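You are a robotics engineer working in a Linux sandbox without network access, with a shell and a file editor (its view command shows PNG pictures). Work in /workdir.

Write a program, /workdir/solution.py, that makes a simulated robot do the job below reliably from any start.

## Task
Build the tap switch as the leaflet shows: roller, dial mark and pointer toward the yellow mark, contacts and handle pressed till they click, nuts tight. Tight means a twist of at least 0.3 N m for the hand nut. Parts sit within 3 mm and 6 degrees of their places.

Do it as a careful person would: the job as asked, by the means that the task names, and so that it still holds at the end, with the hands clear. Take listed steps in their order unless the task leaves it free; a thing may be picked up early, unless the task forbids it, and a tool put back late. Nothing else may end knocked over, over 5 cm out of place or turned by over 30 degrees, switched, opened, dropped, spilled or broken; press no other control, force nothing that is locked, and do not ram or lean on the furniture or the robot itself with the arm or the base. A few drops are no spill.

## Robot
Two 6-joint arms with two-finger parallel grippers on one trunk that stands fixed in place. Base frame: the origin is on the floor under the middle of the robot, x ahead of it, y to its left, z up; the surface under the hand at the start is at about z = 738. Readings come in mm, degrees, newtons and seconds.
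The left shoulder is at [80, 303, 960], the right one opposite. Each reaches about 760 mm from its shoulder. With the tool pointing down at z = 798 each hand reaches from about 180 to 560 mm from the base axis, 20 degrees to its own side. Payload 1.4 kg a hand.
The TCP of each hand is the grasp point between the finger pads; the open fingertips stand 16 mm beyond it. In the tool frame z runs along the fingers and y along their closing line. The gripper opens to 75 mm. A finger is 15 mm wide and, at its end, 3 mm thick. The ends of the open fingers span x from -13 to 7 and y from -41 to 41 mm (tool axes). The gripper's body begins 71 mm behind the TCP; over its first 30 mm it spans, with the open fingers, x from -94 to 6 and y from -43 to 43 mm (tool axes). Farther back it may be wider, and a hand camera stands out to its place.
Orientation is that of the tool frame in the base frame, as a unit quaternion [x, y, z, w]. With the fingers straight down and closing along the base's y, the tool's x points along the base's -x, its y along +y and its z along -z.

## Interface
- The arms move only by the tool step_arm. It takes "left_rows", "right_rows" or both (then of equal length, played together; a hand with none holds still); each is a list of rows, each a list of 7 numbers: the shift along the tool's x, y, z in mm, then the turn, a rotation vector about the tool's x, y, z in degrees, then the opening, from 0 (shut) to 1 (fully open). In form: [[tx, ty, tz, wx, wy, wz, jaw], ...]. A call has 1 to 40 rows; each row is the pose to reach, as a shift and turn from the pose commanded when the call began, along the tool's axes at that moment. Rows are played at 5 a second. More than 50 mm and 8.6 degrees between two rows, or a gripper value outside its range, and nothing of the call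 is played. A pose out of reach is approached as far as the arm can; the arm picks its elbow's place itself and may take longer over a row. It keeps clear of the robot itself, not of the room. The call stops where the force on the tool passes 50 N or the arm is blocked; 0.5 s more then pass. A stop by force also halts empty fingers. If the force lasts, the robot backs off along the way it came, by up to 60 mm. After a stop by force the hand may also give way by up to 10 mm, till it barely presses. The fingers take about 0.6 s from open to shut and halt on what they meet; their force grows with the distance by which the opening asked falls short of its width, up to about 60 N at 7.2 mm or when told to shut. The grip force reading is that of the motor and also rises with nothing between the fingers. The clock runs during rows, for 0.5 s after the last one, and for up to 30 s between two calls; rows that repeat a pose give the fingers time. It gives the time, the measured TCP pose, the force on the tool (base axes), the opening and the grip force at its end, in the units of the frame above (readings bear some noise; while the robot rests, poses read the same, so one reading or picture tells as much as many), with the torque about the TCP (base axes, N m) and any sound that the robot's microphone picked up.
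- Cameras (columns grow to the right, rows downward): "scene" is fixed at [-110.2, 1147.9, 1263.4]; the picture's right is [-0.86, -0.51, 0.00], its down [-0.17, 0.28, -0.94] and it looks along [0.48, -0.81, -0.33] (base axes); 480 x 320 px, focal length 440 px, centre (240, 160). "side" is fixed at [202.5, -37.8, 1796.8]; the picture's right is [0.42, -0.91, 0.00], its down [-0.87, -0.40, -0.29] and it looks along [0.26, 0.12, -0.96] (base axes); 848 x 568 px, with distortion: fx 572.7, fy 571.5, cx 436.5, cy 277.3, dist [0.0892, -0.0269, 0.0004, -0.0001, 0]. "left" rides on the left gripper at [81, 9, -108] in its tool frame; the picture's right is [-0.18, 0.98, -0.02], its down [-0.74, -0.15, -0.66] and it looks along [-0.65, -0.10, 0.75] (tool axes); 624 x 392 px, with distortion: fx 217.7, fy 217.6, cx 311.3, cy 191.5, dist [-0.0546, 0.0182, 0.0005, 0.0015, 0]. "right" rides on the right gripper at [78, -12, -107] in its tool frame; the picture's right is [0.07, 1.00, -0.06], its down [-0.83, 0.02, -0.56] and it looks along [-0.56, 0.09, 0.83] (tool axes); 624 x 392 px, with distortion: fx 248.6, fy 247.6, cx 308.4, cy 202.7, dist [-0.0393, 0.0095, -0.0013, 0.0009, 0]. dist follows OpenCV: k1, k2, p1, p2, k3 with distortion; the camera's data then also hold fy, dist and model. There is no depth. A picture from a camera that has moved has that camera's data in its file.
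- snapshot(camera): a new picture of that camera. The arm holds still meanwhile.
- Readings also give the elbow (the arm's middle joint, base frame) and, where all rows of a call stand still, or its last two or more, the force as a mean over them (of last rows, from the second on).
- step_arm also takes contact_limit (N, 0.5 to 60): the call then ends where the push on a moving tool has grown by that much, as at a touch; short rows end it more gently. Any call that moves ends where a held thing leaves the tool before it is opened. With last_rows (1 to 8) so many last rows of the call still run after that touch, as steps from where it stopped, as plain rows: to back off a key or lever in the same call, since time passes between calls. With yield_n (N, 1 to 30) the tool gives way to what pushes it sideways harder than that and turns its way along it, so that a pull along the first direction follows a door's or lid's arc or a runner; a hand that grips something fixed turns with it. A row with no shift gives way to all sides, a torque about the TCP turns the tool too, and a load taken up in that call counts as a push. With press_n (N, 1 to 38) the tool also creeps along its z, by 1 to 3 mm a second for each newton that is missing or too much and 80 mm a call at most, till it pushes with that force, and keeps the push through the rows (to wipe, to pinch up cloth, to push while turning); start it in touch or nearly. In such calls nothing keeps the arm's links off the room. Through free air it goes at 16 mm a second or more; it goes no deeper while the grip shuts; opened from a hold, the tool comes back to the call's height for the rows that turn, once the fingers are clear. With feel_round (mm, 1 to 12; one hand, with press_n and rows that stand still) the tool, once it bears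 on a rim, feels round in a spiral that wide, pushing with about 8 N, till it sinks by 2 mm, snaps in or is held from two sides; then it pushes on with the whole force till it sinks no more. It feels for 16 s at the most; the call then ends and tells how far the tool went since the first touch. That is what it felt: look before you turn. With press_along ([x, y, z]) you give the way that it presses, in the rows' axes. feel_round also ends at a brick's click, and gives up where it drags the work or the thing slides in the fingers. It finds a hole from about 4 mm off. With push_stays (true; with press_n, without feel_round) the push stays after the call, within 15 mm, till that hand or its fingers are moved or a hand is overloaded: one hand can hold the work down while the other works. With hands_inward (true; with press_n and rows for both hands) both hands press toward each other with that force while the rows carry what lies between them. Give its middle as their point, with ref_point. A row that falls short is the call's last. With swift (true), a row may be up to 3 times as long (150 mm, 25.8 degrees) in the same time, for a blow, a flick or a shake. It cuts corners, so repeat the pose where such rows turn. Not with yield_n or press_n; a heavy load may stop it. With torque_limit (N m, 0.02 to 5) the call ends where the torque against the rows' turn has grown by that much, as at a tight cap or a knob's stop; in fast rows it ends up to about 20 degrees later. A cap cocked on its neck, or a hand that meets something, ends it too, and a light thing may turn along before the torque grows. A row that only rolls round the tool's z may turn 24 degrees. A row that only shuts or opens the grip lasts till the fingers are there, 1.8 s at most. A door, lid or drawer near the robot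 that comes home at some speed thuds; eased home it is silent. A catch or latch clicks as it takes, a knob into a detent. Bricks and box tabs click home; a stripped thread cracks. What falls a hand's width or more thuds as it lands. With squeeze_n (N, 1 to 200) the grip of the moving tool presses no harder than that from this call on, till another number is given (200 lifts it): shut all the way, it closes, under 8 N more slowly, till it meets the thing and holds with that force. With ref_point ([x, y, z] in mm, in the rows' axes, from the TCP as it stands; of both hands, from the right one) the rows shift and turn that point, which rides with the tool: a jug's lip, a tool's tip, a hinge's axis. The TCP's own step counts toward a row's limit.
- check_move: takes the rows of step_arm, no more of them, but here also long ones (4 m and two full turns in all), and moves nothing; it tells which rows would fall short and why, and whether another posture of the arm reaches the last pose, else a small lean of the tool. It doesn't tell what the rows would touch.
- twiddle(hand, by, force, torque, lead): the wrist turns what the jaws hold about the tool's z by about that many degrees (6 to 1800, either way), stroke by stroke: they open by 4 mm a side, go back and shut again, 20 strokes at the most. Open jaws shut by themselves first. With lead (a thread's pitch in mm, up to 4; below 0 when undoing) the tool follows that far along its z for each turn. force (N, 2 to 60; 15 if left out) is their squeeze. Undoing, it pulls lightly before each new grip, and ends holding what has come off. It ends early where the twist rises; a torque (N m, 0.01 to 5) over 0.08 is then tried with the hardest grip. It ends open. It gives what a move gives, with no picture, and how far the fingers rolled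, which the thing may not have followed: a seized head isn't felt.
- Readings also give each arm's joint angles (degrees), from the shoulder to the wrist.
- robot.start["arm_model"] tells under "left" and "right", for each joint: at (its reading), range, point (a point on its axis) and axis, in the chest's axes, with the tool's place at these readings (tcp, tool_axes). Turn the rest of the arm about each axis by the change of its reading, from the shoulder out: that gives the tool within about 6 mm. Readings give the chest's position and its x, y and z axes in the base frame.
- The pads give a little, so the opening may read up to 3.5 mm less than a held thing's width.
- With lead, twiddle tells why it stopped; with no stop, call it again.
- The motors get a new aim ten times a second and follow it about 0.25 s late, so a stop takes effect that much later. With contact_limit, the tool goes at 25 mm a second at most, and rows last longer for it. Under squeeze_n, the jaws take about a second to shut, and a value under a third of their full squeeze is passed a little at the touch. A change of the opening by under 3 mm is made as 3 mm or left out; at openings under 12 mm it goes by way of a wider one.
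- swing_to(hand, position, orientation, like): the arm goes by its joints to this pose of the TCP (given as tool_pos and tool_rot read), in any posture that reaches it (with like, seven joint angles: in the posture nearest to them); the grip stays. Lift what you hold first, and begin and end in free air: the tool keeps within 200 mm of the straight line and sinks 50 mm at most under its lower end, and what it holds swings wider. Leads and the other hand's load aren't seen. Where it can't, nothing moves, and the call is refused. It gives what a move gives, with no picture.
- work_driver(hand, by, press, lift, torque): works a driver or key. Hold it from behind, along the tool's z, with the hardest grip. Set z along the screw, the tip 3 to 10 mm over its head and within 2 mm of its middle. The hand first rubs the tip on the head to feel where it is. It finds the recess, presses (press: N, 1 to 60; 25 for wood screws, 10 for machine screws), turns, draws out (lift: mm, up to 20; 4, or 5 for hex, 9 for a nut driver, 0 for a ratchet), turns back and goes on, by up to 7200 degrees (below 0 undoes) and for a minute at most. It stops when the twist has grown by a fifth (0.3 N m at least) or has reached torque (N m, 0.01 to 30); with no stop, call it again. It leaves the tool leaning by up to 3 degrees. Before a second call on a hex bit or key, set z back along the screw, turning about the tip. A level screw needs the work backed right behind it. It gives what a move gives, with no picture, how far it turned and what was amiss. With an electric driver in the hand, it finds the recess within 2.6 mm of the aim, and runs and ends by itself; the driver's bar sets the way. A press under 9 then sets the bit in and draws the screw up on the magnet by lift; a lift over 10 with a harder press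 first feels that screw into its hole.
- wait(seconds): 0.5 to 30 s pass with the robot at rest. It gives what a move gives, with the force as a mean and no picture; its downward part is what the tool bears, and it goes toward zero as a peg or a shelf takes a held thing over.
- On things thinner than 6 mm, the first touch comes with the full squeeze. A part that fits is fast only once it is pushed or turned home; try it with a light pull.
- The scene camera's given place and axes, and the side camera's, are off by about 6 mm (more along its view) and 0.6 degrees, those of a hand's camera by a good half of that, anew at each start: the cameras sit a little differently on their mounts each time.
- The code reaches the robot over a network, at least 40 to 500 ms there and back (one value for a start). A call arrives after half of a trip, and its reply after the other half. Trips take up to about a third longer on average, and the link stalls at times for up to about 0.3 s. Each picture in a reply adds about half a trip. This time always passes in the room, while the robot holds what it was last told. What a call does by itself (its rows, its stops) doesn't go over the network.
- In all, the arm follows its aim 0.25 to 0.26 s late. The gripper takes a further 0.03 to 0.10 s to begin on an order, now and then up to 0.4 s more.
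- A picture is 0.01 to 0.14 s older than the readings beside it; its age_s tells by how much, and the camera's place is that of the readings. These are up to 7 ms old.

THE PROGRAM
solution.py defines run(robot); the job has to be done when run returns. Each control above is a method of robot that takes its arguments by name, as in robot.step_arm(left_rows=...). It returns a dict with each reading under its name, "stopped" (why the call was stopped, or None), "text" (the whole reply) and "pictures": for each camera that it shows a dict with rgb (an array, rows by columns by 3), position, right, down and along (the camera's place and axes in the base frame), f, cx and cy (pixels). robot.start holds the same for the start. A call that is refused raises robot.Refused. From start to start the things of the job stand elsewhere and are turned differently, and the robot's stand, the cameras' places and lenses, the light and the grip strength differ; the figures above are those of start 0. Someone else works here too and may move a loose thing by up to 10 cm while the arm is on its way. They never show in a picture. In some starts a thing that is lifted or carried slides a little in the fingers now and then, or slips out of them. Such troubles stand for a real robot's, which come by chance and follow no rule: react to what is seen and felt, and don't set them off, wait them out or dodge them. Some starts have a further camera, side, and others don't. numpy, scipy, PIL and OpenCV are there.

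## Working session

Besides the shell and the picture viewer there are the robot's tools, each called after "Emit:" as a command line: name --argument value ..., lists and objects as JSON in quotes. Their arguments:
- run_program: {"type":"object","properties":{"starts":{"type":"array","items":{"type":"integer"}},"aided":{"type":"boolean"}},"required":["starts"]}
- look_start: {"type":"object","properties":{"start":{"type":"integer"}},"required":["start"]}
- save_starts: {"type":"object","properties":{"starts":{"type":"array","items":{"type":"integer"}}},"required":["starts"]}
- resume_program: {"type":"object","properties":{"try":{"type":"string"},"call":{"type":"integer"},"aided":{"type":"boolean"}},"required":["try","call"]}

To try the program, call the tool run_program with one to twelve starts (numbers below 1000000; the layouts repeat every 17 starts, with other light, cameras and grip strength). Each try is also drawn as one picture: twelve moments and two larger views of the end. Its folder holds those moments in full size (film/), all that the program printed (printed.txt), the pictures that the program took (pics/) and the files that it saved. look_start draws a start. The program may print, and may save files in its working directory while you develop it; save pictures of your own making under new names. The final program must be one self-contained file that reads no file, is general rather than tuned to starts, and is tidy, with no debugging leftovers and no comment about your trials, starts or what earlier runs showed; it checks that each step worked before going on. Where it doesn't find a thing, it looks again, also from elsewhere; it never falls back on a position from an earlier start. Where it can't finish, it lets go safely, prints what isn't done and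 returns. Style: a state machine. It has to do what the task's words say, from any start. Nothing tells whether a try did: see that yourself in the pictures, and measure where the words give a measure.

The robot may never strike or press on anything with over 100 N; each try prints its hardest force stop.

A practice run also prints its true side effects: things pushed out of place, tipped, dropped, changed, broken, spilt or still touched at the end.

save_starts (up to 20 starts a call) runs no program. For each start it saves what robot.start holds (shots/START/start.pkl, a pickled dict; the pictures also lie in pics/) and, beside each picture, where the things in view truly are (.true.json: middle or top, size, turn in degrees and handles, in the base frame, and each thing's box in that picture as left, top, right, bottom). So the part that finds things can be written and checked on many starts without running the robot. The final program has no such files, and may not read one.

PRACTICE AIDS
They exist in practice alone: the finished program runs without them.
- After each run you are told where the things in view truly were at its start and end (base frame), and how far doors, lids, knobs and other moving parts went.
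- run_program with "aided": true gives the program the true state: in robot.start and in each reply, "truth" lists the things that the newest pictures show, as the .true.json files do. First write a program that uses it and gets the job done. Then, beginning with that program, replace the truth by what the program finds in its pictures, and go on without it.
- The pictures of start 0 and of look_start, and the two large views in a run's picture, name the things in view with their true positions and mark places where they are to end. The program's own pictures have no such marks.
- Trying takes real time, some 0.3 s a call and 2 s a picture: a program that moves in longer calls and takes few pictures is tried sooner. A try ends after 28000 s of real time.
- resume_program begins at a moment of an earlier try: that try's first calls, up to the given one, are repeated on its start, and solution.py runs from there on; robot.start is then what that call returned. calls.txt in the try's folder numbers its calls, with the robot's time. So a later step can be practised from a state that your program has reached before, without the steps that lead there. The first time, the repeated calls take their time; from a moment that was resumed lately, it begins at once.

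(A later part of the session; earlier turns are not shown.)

Emit:
run_program --starts '[207,209]'

```text
start 207: the program ran to its end; ended at 545 s after 176 calls; force stops 0; side effects: none; picture: runs/041_start207/film.png
truly, at the start (base frame, mm): tap switch base middle [576.0, 246.0, 776.0], turned -92.0 degrees; rotor middle [482.0, 408.0, 764.0], turned 97.0 degrees; spacer middle [614.0, 382.0, 752.0], turned -177.0 degrees; spacer middle [499.0, -73.0, 752.0], turned 135.0 degrees; dial plate middle [687.0, -111.0, 749.0], turned -87.0 degrees; fixed contact middle [568.0, -187.0, 738.0], turned 70.0 degrees; fixed contact middle [469.0, 359.0, 738.0], turned 55.0 degrees; fixed contact middle [655.0, 420.0, 738.0], turned -37.0 degrees; fixed contact middle [610.0, -66.0, 738.0], turned 10.0 degrees; fixed contact middle [531.0, 397.0, 738.0], turned -85.0 degrees; fixed contact middle [504.0, -200.0, 738.0], turned -55.0 degrees; hand nut middle [520.0, 443.0, 740.0], turned 66.0 degrees; hand nut middle [395.0, 407.0, 740.0], turned 166.0 degrees; pointer handle middle [380.0, 72.0, 743.0], turned 56.0 degrees
truly, at the end (base frame, mm): tap switch base middle [576.0, 246.0, 776.0], turned -92.0 degrees; rotor middle [482.0, 408.0, 764.0], turned 97.0 degrees; spacer middle [614.0, 382.0, 752.0], turned -177.0 degrees; spacer middle [499.0, -73.0, 752.0], turned 135.0 degrees; dial plate middle [687.0, -111.0, 749.0], turned -87.0 degrees; fixed contact middle [568.0, -187.0, 738.0], turned 70.0 degrees; fixed contact middle [469.0, 359.0, 738.0], turned 55.0 degrees; fixed contact middle [655.0, 420.0, 738.0], turned -37.0 degrees; fixed contact middle [610.0, -66.0, 738.0], turned 10.0 degrees; fixed contact middle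 [531.0, 397.0, 738.0], turned -85.0 degrees; fixed contact middle [504.0, -200.0, 738.0], turned -55.0 degrees; hand nut middle [520.0, 443.0, 740.0], turned 66.0 degrees; hand nut middle [395.0, 407.0, 740.0], turned 166.0 degrees; pointer handle middle [380.0, 72.0, 743.0], turned 56.0 degrees

start 209: the program ran to its end; ended at 528 s after 219 calls; force stops 0; side effects: none; picture: runs/041_start209/film.png
truly, at the start (base frame, mm): tap switch base middle [582.0, 60.0, 788.0], turned -68.0 degrees; rotor middle [649.0, 255.0, 775.0], turned 162.0 degrees; spacer middle [395.0, -193.0, 764.0], turned -131.0 degrees; spacer middle [445.0, 84.0, 764.0], turned 36.0 degrees; dial plate middle [660.0, -230.0, 760.0], turned -80.0 degrees; fixed contact middle [538.0, -139.0, 749.0], turned 138.0 degrees; fixed contact middle [685.0, 161.0, 749.0], turned -80.0 degrees; fixed contact middle [511.0, 259.0, 749.0], turned 3.0 degrees; fixed contact middle [458.0, 189.0, 749.0], turned -128.0 degrees; fixed contact middle [450.0, -116.0, 749.0], turned -9.0 degrees; fixed contact middle [409.0, 368.0, 749.0], turned -88.0 degrees; hand nut middle [419.0, 258.0, 751.0], turned 161.0 degrees; hand nut middle [550.0, -242.0, 751.0], turned -89.0 degrees; pointer handle middle [412.0, -35.0, 754.0], turned 153.0 degrees
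truly, at the end (base frame, mm): tap switch base middle [307.0, -33.0, 793.0], turned 117.0 degrees; rotor middle [649.0, 255.0, 775.0], turned 162.0 degrees; spacer middle [395.0, -193.0, 764.0], turned -131.0 degrees; spacer middle [375.0, 138.0, 764.0], turned -77.0 degrees; dial plate middle [660.0, -230.0, 760.0], turned -80.0 degrees; fixed contact middle [538.0, -139.0, 749.0], turned 138.0 degrees; fixed contact middle [685.0, 161.0, 749.0], turned -80.0 degrees; fixed contact middle [511.0, 259.0, 749.0], turned 3.0 degrees; fixed contact middle [458.0, 189.0, 749.0], turned -128.0 degrees; fixed contact middle [278.0, -100.0, 749.0], turned -130.0 degrees; fixed contact middle [409.0, 368.0, 749.0], turned -88.0 degrees; hand nut middle [419.0, 258.0, 751.0], turned 161.0 degrees; hand nut middle [550.0, -242.0, 751.0], turned -89.0 degrees; pointer handle middle [269.0, -153.0, 754.0], turned 76.0 degrees
```

```bash
cd /workdir && cat lg.sh; W=260 ./lg.sh 041_start207 . | head -50
```

```text
#!/bin/bash
# lg.sh run [regex]
grep -v ' STATE ' /workdir/runs/$1/notes.txt | grep -E "${2:-.}" | sed -E 's/ +/ /g; s/\[ /[/g; s/ \]/]/g; s/array//g; s/-0\.([] ])/0\1/g; s/\.([] ,])/\1/g' | cut -c1-${W:-170}
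34 52s base [580 232.5] 82.7 [600.8 226.8 749.1] [49.9 4.7] [True True]
43 80s calibrated 16 10 96.8 735.6 [564.4 248.8 -91.2] [0 0 0.6 -0.4 -0.8 0 0 1.6 -0.7 3.8 1.8 -3.8 1.8 0 -2.1 0 -0.3 0] [0 0 0 0 -1.1 0 0 1.8 0 0 0 0 1.3 0 -0.3 0 -0.1 0]
43 80s dial plate [(0.44, ([457, -469, 750]), 1.0), (0.4, ([789, 52, 750]), 1.0), (0.39, ([497, 411, 750]), 1.0)]
43 80s rotor [(0.99, ([455, 410, 736]), 1.0)]
43 80s handle [(0.73, ([371, 71, 736]), 1.0), (0.57, ([780, 48, 736]), 1.0), (0.48, ([362, 62, 746]), -0.0)]
43 80s spacer [(0.98, ([601, 385, 736]), 1.0), (0.56, ([183, -89, 746]), 0.0), (0.49, ([760, 128, 736]), 1.0), (0.49, ([738, 315, 736]), 1.0)]
43 80s hand nut [(1.09, ([506, 447, 736]), 1.0), (1.08, ([380, 409, 736]), 1.0)]
43 80s contact [(1.15, ([516, 410, 742]), 0.0), (1.15, ([448, 351, 742]), -0.0), (1.15, ([448, 351, 742]), -0.0), (1.06, ([650, 418, 742]), 0.0), (0.58, ([613, -60, 742]), 0.0), (0.54, ([455, 359, 736]), 1.0), (0.44, ([515, 392, 736]), 1.0), (0.43, ([801, 24, 
43 80s dial plate [(0.44, ([457, -469, 750]), 1.0), (0.4, ([789, 52, 750]), 1.0), (0.39, ([636, -115, 741]), 1.0)]
43 80s spacer [(0.56, ([183, -89, 746]), 0.0), (0.49, ([760, 128, 736]), 1.0), (0.49, ([738, 315, 736]), 1.0)]
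43 80s contact [(0.58, ([613, -60, 742]), 0.0), (0.43, ([801, 24, 742]), 0.0), (0.32, ([460, -534, 742]), 0.0), (0.32, ([737, 326, 742]), 0.0), (0.27, ([504, -189, 742]), -0.0)]
43 80s leaflet [620 105 -7 95] -5.6
43 80s leaflet [643 116.5 -1.2 87.6] 2.9
48 122s dial plate [(0.51, ([811, -494, 750]), 1.0), (0.43, ([546, -213, 750]), 1.0), (0.39, ([769, -458, 750]), 1.0)]
48 122s spacer [(0.59, ([564, -193, 746]), 0.0), (0.51, ([673, -589, 746]), 0.0), (0.44, ([447, -219, 736]), 1.0)]
48 122s contact [(0.88, ([464, -187, 742]), 0.0), (0.81, ([524, -198, 742]), -0.0), (0.49, ([522, -195, 758]), -1.0), (0.49, ([522, -198, 736]), 1.0), (0.41, ([751, -398, 742]), 0.0)]
48 122s dial plate [(0.51, ([811, -494, 750]), 1.0), (0.43, ([546, -213, 750]), 1.0), (0.39, ([769, -458, 750]), 1.0)]
48 122s spacer [(0.59, ([762, -431, 746]), -0.0), (0.53, ([564, -193, 746]), 0.0), (0.51, ([673, -589, 746]), 0.0)]
48 122s contact [(0.41, ([751, -398, 742]), 0.0), (0.37, ([790, -383, 742]), 0.0), (0.31, ([797, -438, 742]), 0.0)]
50 137s refresh contact 34.6 100.0 [0 0 0 0 0 0.3]
50 137s dial plate [(0.48, ([748, -494, 750]), 1.0), (0.41, ([543, -218, 750]), 1.0), (0.39, ([668, -541, 750]), 1.0)]
50 137s spacer [(0.55, ([564, -193, 746]), 0.0), (0.55, ([719, -511, 746]), 0.0), (0.47, ([566, -243, 736]), 1.0)]
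50 137s contact [(0.62, ([701, -512, 742]), 0.0), (0.43, ([682, -512, 736]), 1.0), (0.37, ([751, -396, 742]), 0.0)]
50 137s dial plate [(0.48, ([748, -494, 750]), 1.0), (0.41, ([543, -218, 750]), 1.0), (0.39, ([668, -541, 750]), 1.0)]
50 137s spacer [(0.55, ([564, -193, 746]), 0.0), (0.55, ([719, -511, 746]), 0.0), (0.47, ([566, -243, 736]), 1.0)]
50 137s contact [(0.62, ([701, -512, 742]), 0.0), (0.43, ([682, -512, 736]), 1.0), (0.37, ([751, -396, 742]), 0.0)]
54 163s refresh handle 39.2 100.0 [-12.2 -10.6 0 0 0 -5.1]
54 163s refresh hand nut 35.4 100.0 [0 0 0 0 0 0]
54 163s refresh contact 26.5 100.0 [12.4 19.3 0 0 0 180]
54 163s refresh contact 53.9 100.0 [5.3 -6.5 0 0 0 0.7]
54 163s refresh contact 39.6 100.0 [7.8 21.6 0 0 0 180]
54 163s dial plate [(0.8, ([640, -121, 736]), 1.0), (0.79, ([653, -113, 726]), 1.0), (0.46, ([547, -197, 750]), 1.0)]
54 163s spacer [(0.77, ([469, -88, 736]), 1.0), (0.65, ([521, -31, 746]), -0.0), (0.65, ([706, 6, 746]), 0.0)]
54 163s contact [(0.64, ([568, -81, 742]), -0.0), (0.52, ([707, 14, 742]), 0.0), (0.34, ([553, -88, 736]), 1.0), (0.3, ([553, -88, 736]), 1.0)]
54 163s contact [(0.64, ([568, -81, 742]), -0.0), (0.52, ([707, 14, 742]), 0.0), (0.34, ([553, -88, 736]), 1.0), (0.3, ([553, -88, 736]), 1.0)]
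56 171s refresh rotor 18.0 100.0 [0 0 0 0 0 0]
56 171s refresh handle 51.7 100.0 [-9.9 -5.2 0 0 0 -5.1]
56 171s refresh hand nut 1.6 100.0 [0 0 0 0 0 0]
56 171s refresh hand nut 22.0 100.0 [0 0 0 0 0 0]
56 171s refresh contact 45.2 100.0 [0 0 0 0 0 0]
56 171s refresh contact 39.7 100.0 [7.8 21.6 0 0 0 180]
56 171s rotor [(0.34, ([557, -106, 736]), 1.0), (0.26, ([543, -70, 744]), 0.0), (0.23, ([702, 9, 736]), 1.0)]
56 171s hand nut [(0.55, ([359, 44, 736]), 1.0), (0.42, ([366, 42, 749]), 0.0), (0.36, ([711, -20, 736]), 1.0), (0.35, ([486, 123, 736]), 1.0)]
56 171s contact [(0.64, ([568, -81, 742]), -0.0), (0.52, ([707, 14, 742]), 0.0), (0.34, ([553, -88, 736]), 1.0), (0.3, ([553, -88, 736]), 1.0)]
56 171s rotor [(0.34, ([557, -106, 736]), 1.0), (0.26, ([543, -70, 744]), 0.0), (0.23, ([702, 9, 736]), 1.0)]
56 171s hand nut [(0.55, ([359, 44, 736]), 1.0), (0.42, ([366, 42, 749]), 0.0), (0.36, ([711, -20, 736]), 1.0), (0.35, ([486, 123, 736]), 1.0)]
56 171s contact [(0.64, ([568, -81, 742]), -0.0), (0.52, ([707, 14, 742]), 0.0), (0.34, ([553, -88, 736]), 1.0), (0.3, ([553, -88, 736]), 1.0)]
60 182s refresh handle 54.1 100.0 [6.7 -28.9 0 0 0 3.8]
60 182s refresh spacer 58.8 100.0 [16.9 -7.7 0 0 0 5.7]
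60 182s rotor [(0.51, ([559, 148, 736]), 1.0), (0.42, ([707, 126, 736]), 1.0), (0.37, ([709, 12, 736]), 1.0)]
```

```bash
cd /workdir && W=230 ./lg.sh 041_start209 . | head -120
```

```text
34 58s base [580 50.5] 82.4 [587.1 60.6 757.5] [44.3 2.4] [True True]
51 107s calibrated 20 18 97.6 740.5 [579.7 61.6 -67.6] [-2.6 1.6 -0.5 0 -1.2 0 0 1.7 -0.1 0.1 0 -1.8 1 0.2 -1.2 0.1 -0.1 0] [2.6 -1.6 -0.1 0 -1.4 -0.2 -0.1 1.8 0 1.1 1.3 -1.3 1.6 0 0.9 0 -0.2 0]
51 107s dial plate [(1.21, ([657, -227, 756]), 1.0)]
51 107s rotor [(0.99, ([644, 243, 740]), 1.0)]
51 107s handle [(1.05, ([410, -33, 740]), 1.0), (0.52, ([541, -239, 740]), 1.0), (0.39, ([419, 254, 740]), 1.0)]
51 107s spacer [(1.08, ([442, 84, 740]), 1.0), (1.07, ([393, -194, 740]), 1.0)]
51 107s hand nut [(1.11, ([547, -241, 740]), 1.0), (1.01, ([417, 259, 740]), 1.0)]
51 107s contact [(1.22, ([527, -128, 747]), -0.0), (1.22, ([527, -128, 747]), -0.0), (1.21, ([520, 260, 747]), 0.0), (1.21, ([520, 260, 747]), 0.0), (1.18, ([448, 180, 747]), -0.0), (1.18, ([448, 180, 747]), -0.0)]
51 107s contact [(1.16, ([407, 358, 747]), -0.0), (1.15, ([407, 358, 747]), -0.0), (1.13, ([459, -115, 747]), 0.0)]
51 107s leaflet [720 45 7 105] 11.6
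51 107s leaflet [728.5 44.5 5.4 109] 20.0
76 162s contact [(1.09, ([686, 150, 747]), -0.0)]
79 172s left spacer Move 1.2 82.1 100.0 [441.6 85 740.5] [-0.9 0.2 0 0.1 0 -0.5] [ov1]
80 175s down [0.2 -0.9 1.1 0 0.1 0]
81 177s gripped 20.5 21.5 [0 -0.5 -0.7 -0.1 -0.1 0.1]
83 182s in hand 73.2 73.6 66.4 [-0.9 -0.1 0.6 0.1 -1.8 0] 20.5 [ov2]
84 185s set [1.2 -0.9 0 0 -0.4 -0.1] [370 140 740.5] [1.5 -0.9 0 0 -0.4 -0.1]
87 188s cling spacer 11.8 80.3 55.3 [ov3]
90 200s right handle Move 1.3 87.1 100.0 [409 -34.7 740.5] [-1.2 -2.9 0 0 0 -0.1] [ov4]
91 203s down [0.1 1.4 0.5 0 -0.2 0]
92 205s gripped 21.1 21.5 [-1.1 0 -2.3 -0.3 0.1 0]
94 208s in hand 85.4 85.8 75.5 [-0.7 0.2 1.3 -0.2 0.9 -0.3] 21.1 [ov5]
95 211s set [0.1 0.5 -1.4 0 0.1 0.1] [311.7 -150 740.5] [0.1 0.5 -1.4 0 0.1 0.1]
98 214s cling handle 17.7 100.0 88.2 [ov6]
101 224s base 82.0 39.8 [-0.2 0 -1.2 -0.1 -0.3 0] [ov7]
107 234s towed 10.6 [16.1 -20 3.2 -4.6 -4.3 -0.2] 7.0 [481.3 39.7] -133.7
127 290s base [498 19.1] 81.4 [499.2 25.3 767.4] [46 2] [True True]
127 290s calibrated 8 8 97.8 740.8 [498.3 24.1 -125.9] [-2.9 2.4 0.1 0 -1.1 0 0 1.4 0.2 -0.1 -0.2 -1.7 0.8 0.3 -1.2 0 0 0] [2.9 -2.4 -0.8 -0.1 -1.4 -0.2 -0.1 1.6 0.2 1.1 1.3 -1.2 1.3 -0.2 -0.1 0 -0.1 0]
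130 306s base 81.6 50.6 [0.1 0 -0.4 -0.2 -0.1 -0.2] [ov8]
136 316s towed 10.2 [-26.8 -21.7 1.4 -5.8 3.2 -4] 7.0 [425.7 27] -159.6
157 378s base [397.9 4.7] 19.6 [396 -21.8 755.9] [5.8 1.4] [True True]
157 378s base [397.9 4.7] 19.7 [390 -3.6 800.7] [1.8 -1.7] [True True]
157 378s base [397.9 4.7] 25.0 [363.8 -43.6 772.7] [-1.2 2.9] [True True]
157 378s base [397.9 4.7] 14.1 [397.6 -22.5 737.6] [-2.4 -0.3] [True False]
157 378s base [406.1 -77.8] 80.4 [395.3 -64 772.5] [47.5 1.3] [True True]
157 378s calibrated 8 8 97.6 744.3 [395.6 -63.1 143.8] [-2.9 2 0.8 0.3 -1.6 -0.1 0 1.7 -0.1 0.1 -0.1 -1.7 0.8 0.2 -1.2 0.1 0 0] [2.9 -2 -2.4 0.2 -1.6 -0.3 -0.1 1.4 0.3 1.2 1.3 -1.2 1.2 -0.1 0.3 0 -0.1 0]
157 378s refresh contact 64.2 100.0 [-4.3 23.9 0 0 -0.1 -178.4]
159 391s base 86.9 83.9 [-1.1 -1.9 3.2 -4.1 3.2 -0.3] [ov9]
168 406s towed 12.3 [-6.5 -9 -0.3 -2.6 1 -0.4] 7.0 [325 0] 139.4
188 458s base [318.3 -9.5] 87.5 [301.1 -33.6 775.1] [36.4 0.6] [True True]
188 458s calibrated 8 8 97.6 748.0 [304.9 -32.3 116.9] [-3.6 2.1 1 0.2 -2.3 0 0 2.1 -0.2 0 -0.1 -1.7 0.3 0.2 -1.3 0.1 0 0] [3.6 -2.1 -3.5 0.5 -2.2 -0.2 -0.1 1.6 0.4 1 1.4 -1.3 0.7 0.3 0.1 0.1 0 0]
188 458s refresh contact 1.7 100.0 [0 0 0 0 0 0]
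188 458s contact [(0.56, ([790, -95, 755]), -0.0), (0.5, ([806, -95, 755]), -0.0), (0.44, ([790, -96, 748]), 1.0)]
188 458s contact [(0.56, ([790, -95, 755]), -0.0), (0.5, ([806, -95, 755]), -0.0), (0.44, ([790, -96, 748]), 1.0)]
192 473s contact [(0.56, ([768, -132, 755]), 0.0), (0.52, ([538, -543, 755]), 0.0), (0.45, ([794, -144, 755]), 0.0)]
192 473s contact [(0.56, ([768, -132, 755]), 0.0), (0.52, ([538, -543, 755]), 0.0), (0.45, ([794, -144, 755]), 0.0)]
194 480s contact [(0.52, ([538, -543, 755]), 0.0), (0.45, ([670, -539, 755]), 0.0), (0.41, ([606, -543, 755]), 0.0)]
194 480s contact [(0.52, ([538, -543, 755]), 0.0), (0.45, ([670, -539, 755]), 0.0), (0.41, ([606, -543, 755]), 0.0)]
219 527s refresh contact 81.4 100.0 [4.4 -25.2 0 0 0.2 176.3]
219 527s contact [(0.59, ([797, -94, 755]), 0.0), (0.54, ([787, -94, 755]), 0.0), (0.48, ([383, -559, 755]), -0.0)]
219 527s contact [(0.59, ([797, -94, 755]), 0.0), (0.54, ([787, -94, 755]), 0.0), (0.48, ([383, -559, 755]), -0.0)]
219 527s cpu 47.1 MB 287
```

```bash
cd /workdir && sed -n 235,290p src/i_plan.py && cat src/e_arm.py
```

```text
                moves.append(Move(cost, arm, nut, grasps[first], width, [T], sweep=sweep, hold=hold))
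    return cheapest(moves)


def trailing(T, hook, track):
    """The poses of the base while a stud is led along a track: it swivels about a point near the other stud."""
    arm = -1.9 * hook * (1, 1, 0)
    tail, poses = point(T, hook + arm), []
    for p in track:
        tail = p + unit(tail - p) * length(arm)
        poses.append(shift(*p) @ rot("z", heading(tail - p) - heading(arm)) @ shift(*-hook))
    return np.array(poses)


def plan_tow(bench, arms):
    """The best way to tow the base to the work place by a stud, and the parts that lie in it."""
    base, kind, plans = bench.base, bench.kinds.base, []
    half = kind.shape.corners.max(0)[:2]

    def in_the_way(points, way, margin):
        distances = length(np.maximum(abs(apply(inverse(way), points)[..., :2]) - half, 0)).min(1)
        margins = np.linspace(min(distances[0] - 2, margin), 2 * margin, len(way))
        return (distances < np.clip(margins, 1, 1.5 * margin)).any()

    for side, bow in itertools.product((-1, 1), (0, -60, 60, -120, 120)):
        chosen = (side * kind.grasps[:, 0, 3] > 0) & (kind.grasps[:, 2, 2] < -0.6) & (kind.grasps[:, 2, 0] < 0.1)
        grasps = kind.grasps[chosen]
        hook = point(grasps[0], PINCH)
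        start = point(base.pose, hook)
        end, t = np.r_[WORK_PLACE, start[2]], np.linspace(0, 1, 23)[:, None]
        for _ in range(8):
            track = start + t * (end - start) + 2 * t * (1 - t) * bow * np.cross(Z, unit(end - start))
            way = trailing(base.pose, hook, track)
            miss = WORK_PLACE - way[-1, :2, 3]
            end[:2] += miss
        blocking = [part for part in bench.loose if in_the_way(apply(part.pose, part.kind.skin), way, 20)]
        cost = (abs(bow) + length(end - start)) / 300 + length(miss)
        cost += sum(part.kind.shape.radius / 20 for part in blocking)
        if not any(in_the_way(apply(T, shape.solids[0].skin(20)), way, 14) for shape, T in bench.fixtures):
            rest = Shape([solid for solid in kind.shape.solids if length((solid.middle - hook)[:2]) > 5])
            reliefs = [Relief(bench.table, [(rest, T), *bench.riders(T)]) for T in way[::11]]
            pulls = unit(np.gradient(point(way, hook), axis=0))[::11]
            clutter = bench.relief([base, *blocking, *bench.fitted()])
            for arm in arms:  # a pull along the pads may draw the stud out from between them
                costs = [effort(arm, T @ grasps, 30, relief, 16) + ((T @ grasps)[:, :3, 0] @ pull) ** 2
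                         for T, relief, pull in zip(way[::11], reliefs, pulls)]
                grazes = ~clutter.clear(apply(way[::2, None] @ grasps, arm.cloud(30, 20)), 14).all(0)
                costs = np.maximum.accumulate(costs) + kind.drawbacks[chosen] + 3 * grazes
                for stage, price in (2, 0), (1, 3):  # the grasp serves all the way, or else half of it
                    move = Move(cost + price + costs[stage].min(), arm, base, grasps[costs[stage].argmin()], 8)
                    move.way = way if stage == 2 and length(end - start) < 200 else way[:12]
                    plans.append((move, way, blocking))
    return min(plans, key=lambda plan: plan[0].cost, default=(Move(np.inf), [], []))


def plan_part(bench, arms, parts, base_pose, reserved=()):


# ---------------------------------------------------------------- an arm

FULL_OPENING = 75.0
FINGERTIP = 14.5  # how far the shut fingers reach beyond the tool's origin
PUSHES = 16, 28, 38, 44  # N, tried in turn on a part that has to click
FRICTION_LAG = np.array([0.1, 0.28, 0.08, 0.1, 0.12, 0.12])  # degrees by which a moving joint trails
# How far the mount, the joints and the tool tend to be, and may be, from where the motors reckon them.
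ERROR_MEAN = np.r_[0, 0, 0, 0, -1.1, 0, 0, 1.75, 0, 0, 0, 0, 1.3, 0, -0.3, 0, -0.1, 0]
ERROR_SPREAD = np.r_[6, 6, 4, 0.4, 0.5, 0.5, 0.3, 0.5, 0.6, 3, 2, 2.5, 1, 0.8, 1.5, 0.25, 0.25, 0.25]


class Setback(Exception):
    """A step did not work and has to be planned anew."""


@lru_cache(64)
def gripper(width):
    heel, knuckle, root = (-67.9, 2.1, -58), (5.8, 7.5, -12.5), (6.1, 2.1, -53.4)
    tip = [(5.6, 0.1, 14.5), (-7, 0.1, 14.3), (5.6, 2.8, 14.5), knuckle, root, heel]
    back = [(5.8, 1, -12.5), knuckle, (6.1, 24.4, -53.4), root, (-30, 6, -58)]
    fingers = [Solid((np.array(piece) + (0, width / 2, 0)) * (1, side, 1), DARK)
               for side in (1, -1) for piece in (tip, back)]
    span = width / 2 + 28
    sliders = [prism(rectangle(-30, 9, -span, span), -75, -51), prism(rectangle(-94, -30, -span, span), -75, -56)]
    body = [prism(rectangle(-94, 9, -45, 45), -101, -64), turned([(32, -101), (32, -140)], x=-44)]
    return Shape(fingers + sliders + body)


class Arm:
    """An arm with its camera. Poses are true ones; `errors` tells how the motors' readings differ from them."""

    def __init__(self, robot, hand):
        self.robot, self.hand, self.side = robot, hand, 1 if hand == "left" else -1
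        self.mount = shift(*robot.start["chest position"]) @ shift(60, 300 * self.side)
        self.errors, self.heard = ERROR_MEAN, ""
        self.take(robot.start)
        self.aim, self.jaw = self.reading, FULL_OPENING
        self.elbow_limit = ELBOW_LIMITS[0]
        self.partner = None
        self.mishaps = []  # tool poses of moves that went wrong
        self.adrift = True  # the robot's own aim may differ from self.aim
        self.eye = inverse(self.reading) @ View(robot.start["pictures"][hand]).pose

    def take(self, reply):
        q, side = reply[f"{self.hand}_joint angles"], self.side
        self.joints = np.array([-side * q[0], q[1], q[3], q[4], side * (q[5] - 90), -side * q[6]])
        turn = Rotation.from_quat(reply[f"{self.hand}_tool_rot"]).as_matrix()
        self.reading = pose(reply[f"{self.hand}_tool_pos"], turn)
        self.rounding = inverse(chain(self.mount, self.joints)[-1]) @ self.reading
        self.width = reply[f"{self.hand}_width"]
        self.twist = reply[f"{self.hand}_ft_torque"][2]
        self.heard += str(reply.get("heard", ""))
        return reply

    def forward(self, joints, errors):
        return chain(nudged(self.mount, errors[:6]), joints + errors[6:12])[-1] @ nudged(np.eye(4), errors[12:])

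    @property
    def pose(self):
        return self.forward(self.joints, self.errors) @ self.rounding

    @property
    def strain(self):
        """How many degrees each joint trails its command."""
        return solve_joints(self.mount, self.aim) - self.joints

    @property
    def may_stretch(self):
        return self.elbow_limit == ELBOW_LIMITS[-1]

    def solve(self, T):
        """Motor angles for tool poses, and how many degrees they keep from their limits (below 0: out of reach)."""
        flange = T @ inverse(nudged(np.eye(4), self.errors[12:]))
        true = solve_joints(nudged(self.mount, self.errors[:6]), flange)
        joints, low = true - self.errors[6:12], np.r_[JOINT_LOW[:2], self.elbow_limit, JOINT_LOW[3:]]
        return joints, np.minimum(np.minimum(true, joints) - low, JOINT_HIGH - joints).min(-1)

    @lru_cache(64)
    def cloud(self, width, step=16):
        """Points on the gripper and its camera."""
        camera = Solid(self.eye[:3, 3] + 20 * unit(np.array(list(itertools.product((-1, 0, 1), repeat=3)))))
        solids = gripper(min(width, FULL_OPENING)).solids[:-1] + [camera]
        return np.vstack([solid.skin(step if solid.tone else 1.5 * step) for solid in solids])

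    def play(self, aims, **options):
        """Commands poses, as the motors reckon them, one row each; steps that are too long are divided."""
        rows = [self.aim]
        for aim in aims:
            step = difference(aim, rows[-1])
            rows += list(between(rows[-1], aim, int(max(length(step[:3]) / 48, length(step[3:]) / 8.4)) + 1))
        for i in range(1, len(rows), 40):
            batch = np.array(rows[i:i + 40])
            steps = difference(inverse(self.aim) @ batch, np.eye(4))
            table = np.column_stack([steps, np.full(len(steps), self.jaw / FULL_OPENING)]).round(4).tolist()
            reply = self.take(self.robot.step_arm(**{f"{self.hand}_rows": table}, **options))
            fell_short, self.aim = "out of reach" in reply["text"], batch[-1]
            if reply["stopped"] or fell_short:  # both arms are then told to stay where they are
                for arm in self, self.partner:
                    arm.take(reply)
                    arm.aim, arm.adrift = arm.reading, True
            if fell_short:
                raise Setback(f"the {self.hand} arm fell short of its aim")
            if "left the tool" in reply["text"] and not self.jaw:
                raise Setback(f"the {self.hand} hand lost its hold")
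            if reply["stopped"]:
                break
        return reply

    def follow(self, poses, force=(0, 0, 0), trim=0.0, **options):
        """Moves through poses, leading the soft joints so that the tool also exerts the force (N)."""
        targets = self.solve(np.array(poses))[0]
        aims, lead = pushing(self.mount, targets, force) + trim, np.zeros(6)
        for aim, step in zip(aims, np.diff([self.joints, *targets], axis=0)):
            lead = np.clip(lead + 2 * step, -FRICTION_LAG, FRICTION_LAG)
            aim += lead
        return self.play(chain(self.mount, np.clip(aims, JOINT_LOW, JOINT_HIGH))[-1], **options)

    def line(self, T, speed=100, **options):
        """Moves straight to a pose at so many mm a second."""
        count = int(length(T[:3, 3] - self.pose[:3, 3]) * 5 / speed) + 1
        return self.follow([*between(self.pose, T, count), T], **options)

    def travel(self, T, relief, load=(), clearance=22):
        """Moves to a pose, rising only as far as the things on the way demand. The load is points on the tool."""
        self.relax()
        start, end = self.solve(self.pose)[0], np.clip(self.solve(T)[0], JOINT_LOW, JOINT_HIGH)
        count = int(max(abs(end - start).max() / 7, length(T[:3, 3] - self.pose[:3, 3]) / 35)) + 2
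        way = self.forward(np.linspace(start, end, count), self.errors)
        cloud = np.vstack([self.cloud(round(max(self.jaw, self.width))), np.reshape(load, (-1, 3))])
        needed = np.pad(np.maximum(clearance - relief.gap(apply(way, cloud), 20), 0), 1, "edge")
        way = shift(z=np.max([needed[:-2], needed[1:-1], needed[2:]], 0)) @ way
        up, down = (int(length(A[:3, 3] - B[:3, 3]) / 22) + 1 for A, B in ((self.pose, way[0]), (way[-1], T)))
        reply = self.follow([*between(self.pose, way[0], up), *way, *between(way[-1], T, down + 1), T])
        if reply["stopped"]:
            raise Setback(f"the {self.hand} arm was stopped: {reply['stopped']}")

    def settle(self, T, tolerance, tries=4):
        """Corrects what friction has left between the tool and a pose."""
        trim = np.zeros(6)
        for _ in range(tries):
            if length((T[:3, 3] - self.pose[:3, 3]) / tolerance) < 1:
                break
            trim += 0.5 * (self.solve(T)[0] - self.solve(self.pose)[0])
            self.follow([T], trim=np.clip(trim, -1.5, 1.5))

    def lower(self, home):
        """Sinks toward a pose in steps till it is there or held up, and tells how far above it the tool stays."""
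        while True:
            aim = max(self.pose[2, 3] - home[2, 3] - 11, -3)
            self.line(shift(z=aim) @ home, 25)
            height = self.pose[2, 3] - home[2, 3]
            note("lower", aim, difference(self.pose, home))
            if aim == -3 or height > aim + 4:
                return height

    def rub(self, T, reach):
        """Slides to and fro through a pose under a light push, each time in another direction."""
        t = np.linspace(0, np.pi, 37)[1:]
        swing = reach * np.sin(6 * t)
        self.follow([*shift(swing * np.cos(t), swing * np.sin(t)) @ T, T], (0, 0, -2))

    def press_home(self):
        """Builds up a push where the tool stands and takes it off again, harder each time, till something clicks."""
        ramp = np.outer([0.2, 0.4, 0.6, 0.8, 1, 1, 1, 1, 0.7, 0.4, 0.1, 0], (0, 0, -1))
        for force in PUSHES:
            if "snap" not in self.heard:
                with contextlib.suppress(Setback):  # near its trunk the robot may not command the whole push
                    self.follow([self.pose] * len(ramp), force * ramp)
                self.relax()
                note("pressed", force, self.pose[:3, 3], self.heard)
        return "snap" in self.heard

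    def relax(self):
        """Commands the present pose outright, so that the aim is known again after the robot has moved by itself."""
        if self.adrift:
            self.aim = self.reading
            position, turn = self.aim[:3, 3].tolist(), Rotation.from_matrix(self.aim[:3, :3]).as_quat().tolist()
            with contextlib.suppress(self.robot.Refused):
                self.take(self.robot.swing_to(hand=self.hand, position=position, orientation=turn))
                self.adrift = False

    def grip(self, opening, **options):
        self.jaw = min(opening, FULL_OPENING)
        return self.play([self.aim] * 2, **options)

    def look(self, table):
        view = View(self.robot.snapshot(camera=self.hand)["pictures"][self.hand])
        view.arm, view.joints, view.rounding = self, self.joints, self.rounding
        view.pose = self.pose @ self.eye
        view.free = 1 - view.stencil(gripper(round(self.width)), self.pose, 2)
        view.balance(table)
        return view

    def find_eye(self, table):
        """Finds the camera's true place on the hand from the fingers' outline."""
        self.grip(50)
        view = self.look(table)
        view.free[:] = 1
        found = fit(view, gripper(self.width), self.pose, spread(4, 4, 4, 0.35, 0.35, 0.35), (), 22, (6, 4, 2.5, 1.5))
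        if found.score > 0.5:
            self.eye = inverse(found.pose) @ view.pose
        return found.score > 0.5
```

```bash
cd /workdir && grep -n "class Calibration" -A62 src/g_scene.py && cat src/c_kinematics.py
```

```text
8:class Calibration:
9-    """Finds the arms' errors, the parts' scale and the table's height from sightings of the base."""
10-
11-    def __init__(self, arms):
12-        self.arms, self.sightings = arms, []
13-        self.scale, self.table = 1.0, 738.0
14-        self.stands = []  # x, y and turn of the base, for each place that it has stood at
15-
16-    @property
17-    def base(self):
18-        x, y, turn = self.stands[-1]
19-        return shift(x, y, self.table + BASE_HEIGHT * self.scale) @ rot("z", turn)
20-
21-    def add(self, view, found):
22-        seen = inverse(view.pose) @ found.pose
23-        seen[:3, 3] /= self.scale
24-        weight = np.linalg.cholesky(inverse(4 * found.doubt + spread(0.5, 0.5, 0.5, 0.15, 0.15, 0.15))).T
25-        self.sightings.append((view.arm, view.joints, view.rounding, seen, weight, len(self.stands) - 1))
26-
27-    def solve(self):
28-        groups = [[np.array(column) for column in zip(*[s[1:] for s in self.sightings if s[0] is arm])]
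29-                  for arm in self.arms]
30-
31-        def misfit(x):
32-            errors, (scale, table), stands = x[:36].reshape(2, -1), x[36:38], x[38:].reshape(-1, 3)
33-            bases = shift(stands[:, 0], stands[:, 1], table + BASE_HEIGHT * scale / 100) @ rot("z", stands[:, 2])
34-            parts = [((errors - ERROR_MEAN) / ERROR_SPREAD).ravel(), [(scale - 100) / 5, (table - 738) / 8]]
35-            parts.append((stands - self.stands).ravel() / 200)
36-            for arm, own, group in zip(self.arms, errors, groups):
37-                if group:
38-                    joints, rounding, seen, weight, stand = group
39-                    seen = seen.copy()
40-                    seen[:, :3, 3] *= scale / 100
41-                    off = difference(arm.forward(joints, own) @ rounding @ arm.eye @ seen, bases[stand])
42-                    off = np.einsum("nij,nj->ni", weight, off)
43-                    parts.append((off / (1 + (length(off)[:, None] / 5) ** 2) ** 0.25).ravel())
44-            return np.concatenate(parts)
45-
46-        start = np.r_[self.arms[0].errors, self.arms[1].errors, 100 * self.scale, self.table, np.ravel(self.stands)]
47-        x = least_squares(misfit, start, ftol=1e-5, max_nfev=30).x
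48-        self.arms[0].errors, self.arms[1].errors = x[:36].reshape(2, -1)
49-        self.scale, self.table, self.stands = x[36] / 100, x[37], list(x[38:].reshape(-1, 3))
50-
51-
52-class Relief:
53-    """The heights of the table and of the things (shape, pose) on it, in cells of 2 mm."""
54-    HEADROOM = 8.0
55-    CELL, CORNER, SIZE = 2.0, np.array([60, -700]), np.array([440, 700])
56-
57-    def __init__(self, table, things):
58-        self.table, self.maps = table, {0: np.full(self.SIZE, table, np.float32)}
59-        pieces = [apply(T, solid.corners) for shape, T in things for solid in shape.solids]
60-        for corners in sorted(pieces + [TRUNK], key=lambda corners: corners[:, 2].max()):
61-            outline = cv2.convexHull(self.cells(corners)[:, ::-1].copy())
62-            cv2.fillConvexPoly(self.maps[0], outline, corners[:, 2].max() + self.HEADROOM)
63-
64-    def cells(self, points):
65-        return np.clip(np.round((points[..., :2] - self.CORNER) / self.CELL), 0, self.SIZE - 1).astype(np.int32)
66-
67-    def gap(self, points, margin):
68-        """How far the points of each set stay above everything within the margin around them."""
69-        if margin not in self.maps:
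70-            disc = cv2.getStructuringElement(cv2.MORPH_ELLIPSE, (2 * round(margin / self.CELL) + 1,) * 2)


# ---------------------------------------------------------------- kinematics

DOWN = rot("y", 180)
PINCH = np.array([0.0, 0.0, 11.0])  # where the pads hold, in the tool's frame
JOINT_AXES = "zyyyzx"
LINKS = [shift(20) @ rot("y", -90), shift(264), shift(245, 0, 60), shift(74), shift(),
         shift(166.3, 0, -44) @ rot("y", 90)]
JOINT_LOW = np.array([-145.0, -88, 18, -88, -88, -118])
JOINT_HIGH = np.array([145.0, 118, 175, 88, 88, 118])
ELBOW_LIMITS = 42, 30, 22  # tried in turn: the straighter the elbow, the less reliable the readings
STIFFNESS = np.array([80.0, 80, 80, 40, 10, 10]) * 1000 * np.pi / 180  # N mm per degree


def chain(root, joints):
    """The frames of the six joints and of the tool."""
    frames = [root + np.zeros(np.shape(joints)[:-1] + (4, 4))]
    for i, (axis, link) in enumerate(zip(JOINT_AXES, LINKS)):
        frames.append(frames[-1] @ rot(axis, np.asarray(joints)[..., i]) @ link)
    return frames


def pushing(root, joints, force):
    """The commands with which the soft joints, at each row of angles, make the fingers exert a force (N)."""
    frames = np.array(chain(root, joints))
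    axes = np.array([frame[:, :3, "xyz".index(axis)] for frame, axis in zip(frames, JOINT_AXES)])
    torques = (np.cross(axes, point(frames[-1], PINCH) - frames[:6, :, :3, 3]) * force).sum(-1)
    return joints + torques.T / STIFFNESS


def solve_joints(root, T):
    """Joint angles for tool poses; for a pose that is too far the elbow comes out straight."""
    T = inverse(root) @ T
    wrist = point(T, (-44, 0, -166.3))
    azimuth = heading(wrist)
    local = rot("z", -azimuth) @ T
    z = local[..., :3, 2]
    yaw, pitch = np.degrees(np.arcsin(np.clip(z[..., 1], -1, 1))), np.arctan2(-z[..., 2], z[..., 0])
    roll = heading((rot("z", -yaw) @ rot("y", -np.degrees(pitch)) @ local)[..., 1:3, 1])
    out, up = length(wrist[..., :2]) - 20 - 74 * np.cos(pitch), wrist[..., 2] + 74 * np.sin(pitch)
    upper, fore, crank = 264, np.hypot(245, 60), np.arctan2(60, 245)
    bend = np.arccos(np.clip((out ** 2 + up ** 2 - upper ** 2 - fore ** 2) / (2 * upper * fore), -1, 1))
    shoulder = np.arctan2(out, up) - np.arctan2(fore * np.sin(bend), upper + fore * np.cos(bend))
    elbow = bend + crank
    return np.stack([azimuth, *np.degrees([shoulder, elbow, pitch + np.pi / 2 - shoulder - elbow]), yaw, roll], -1)
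```

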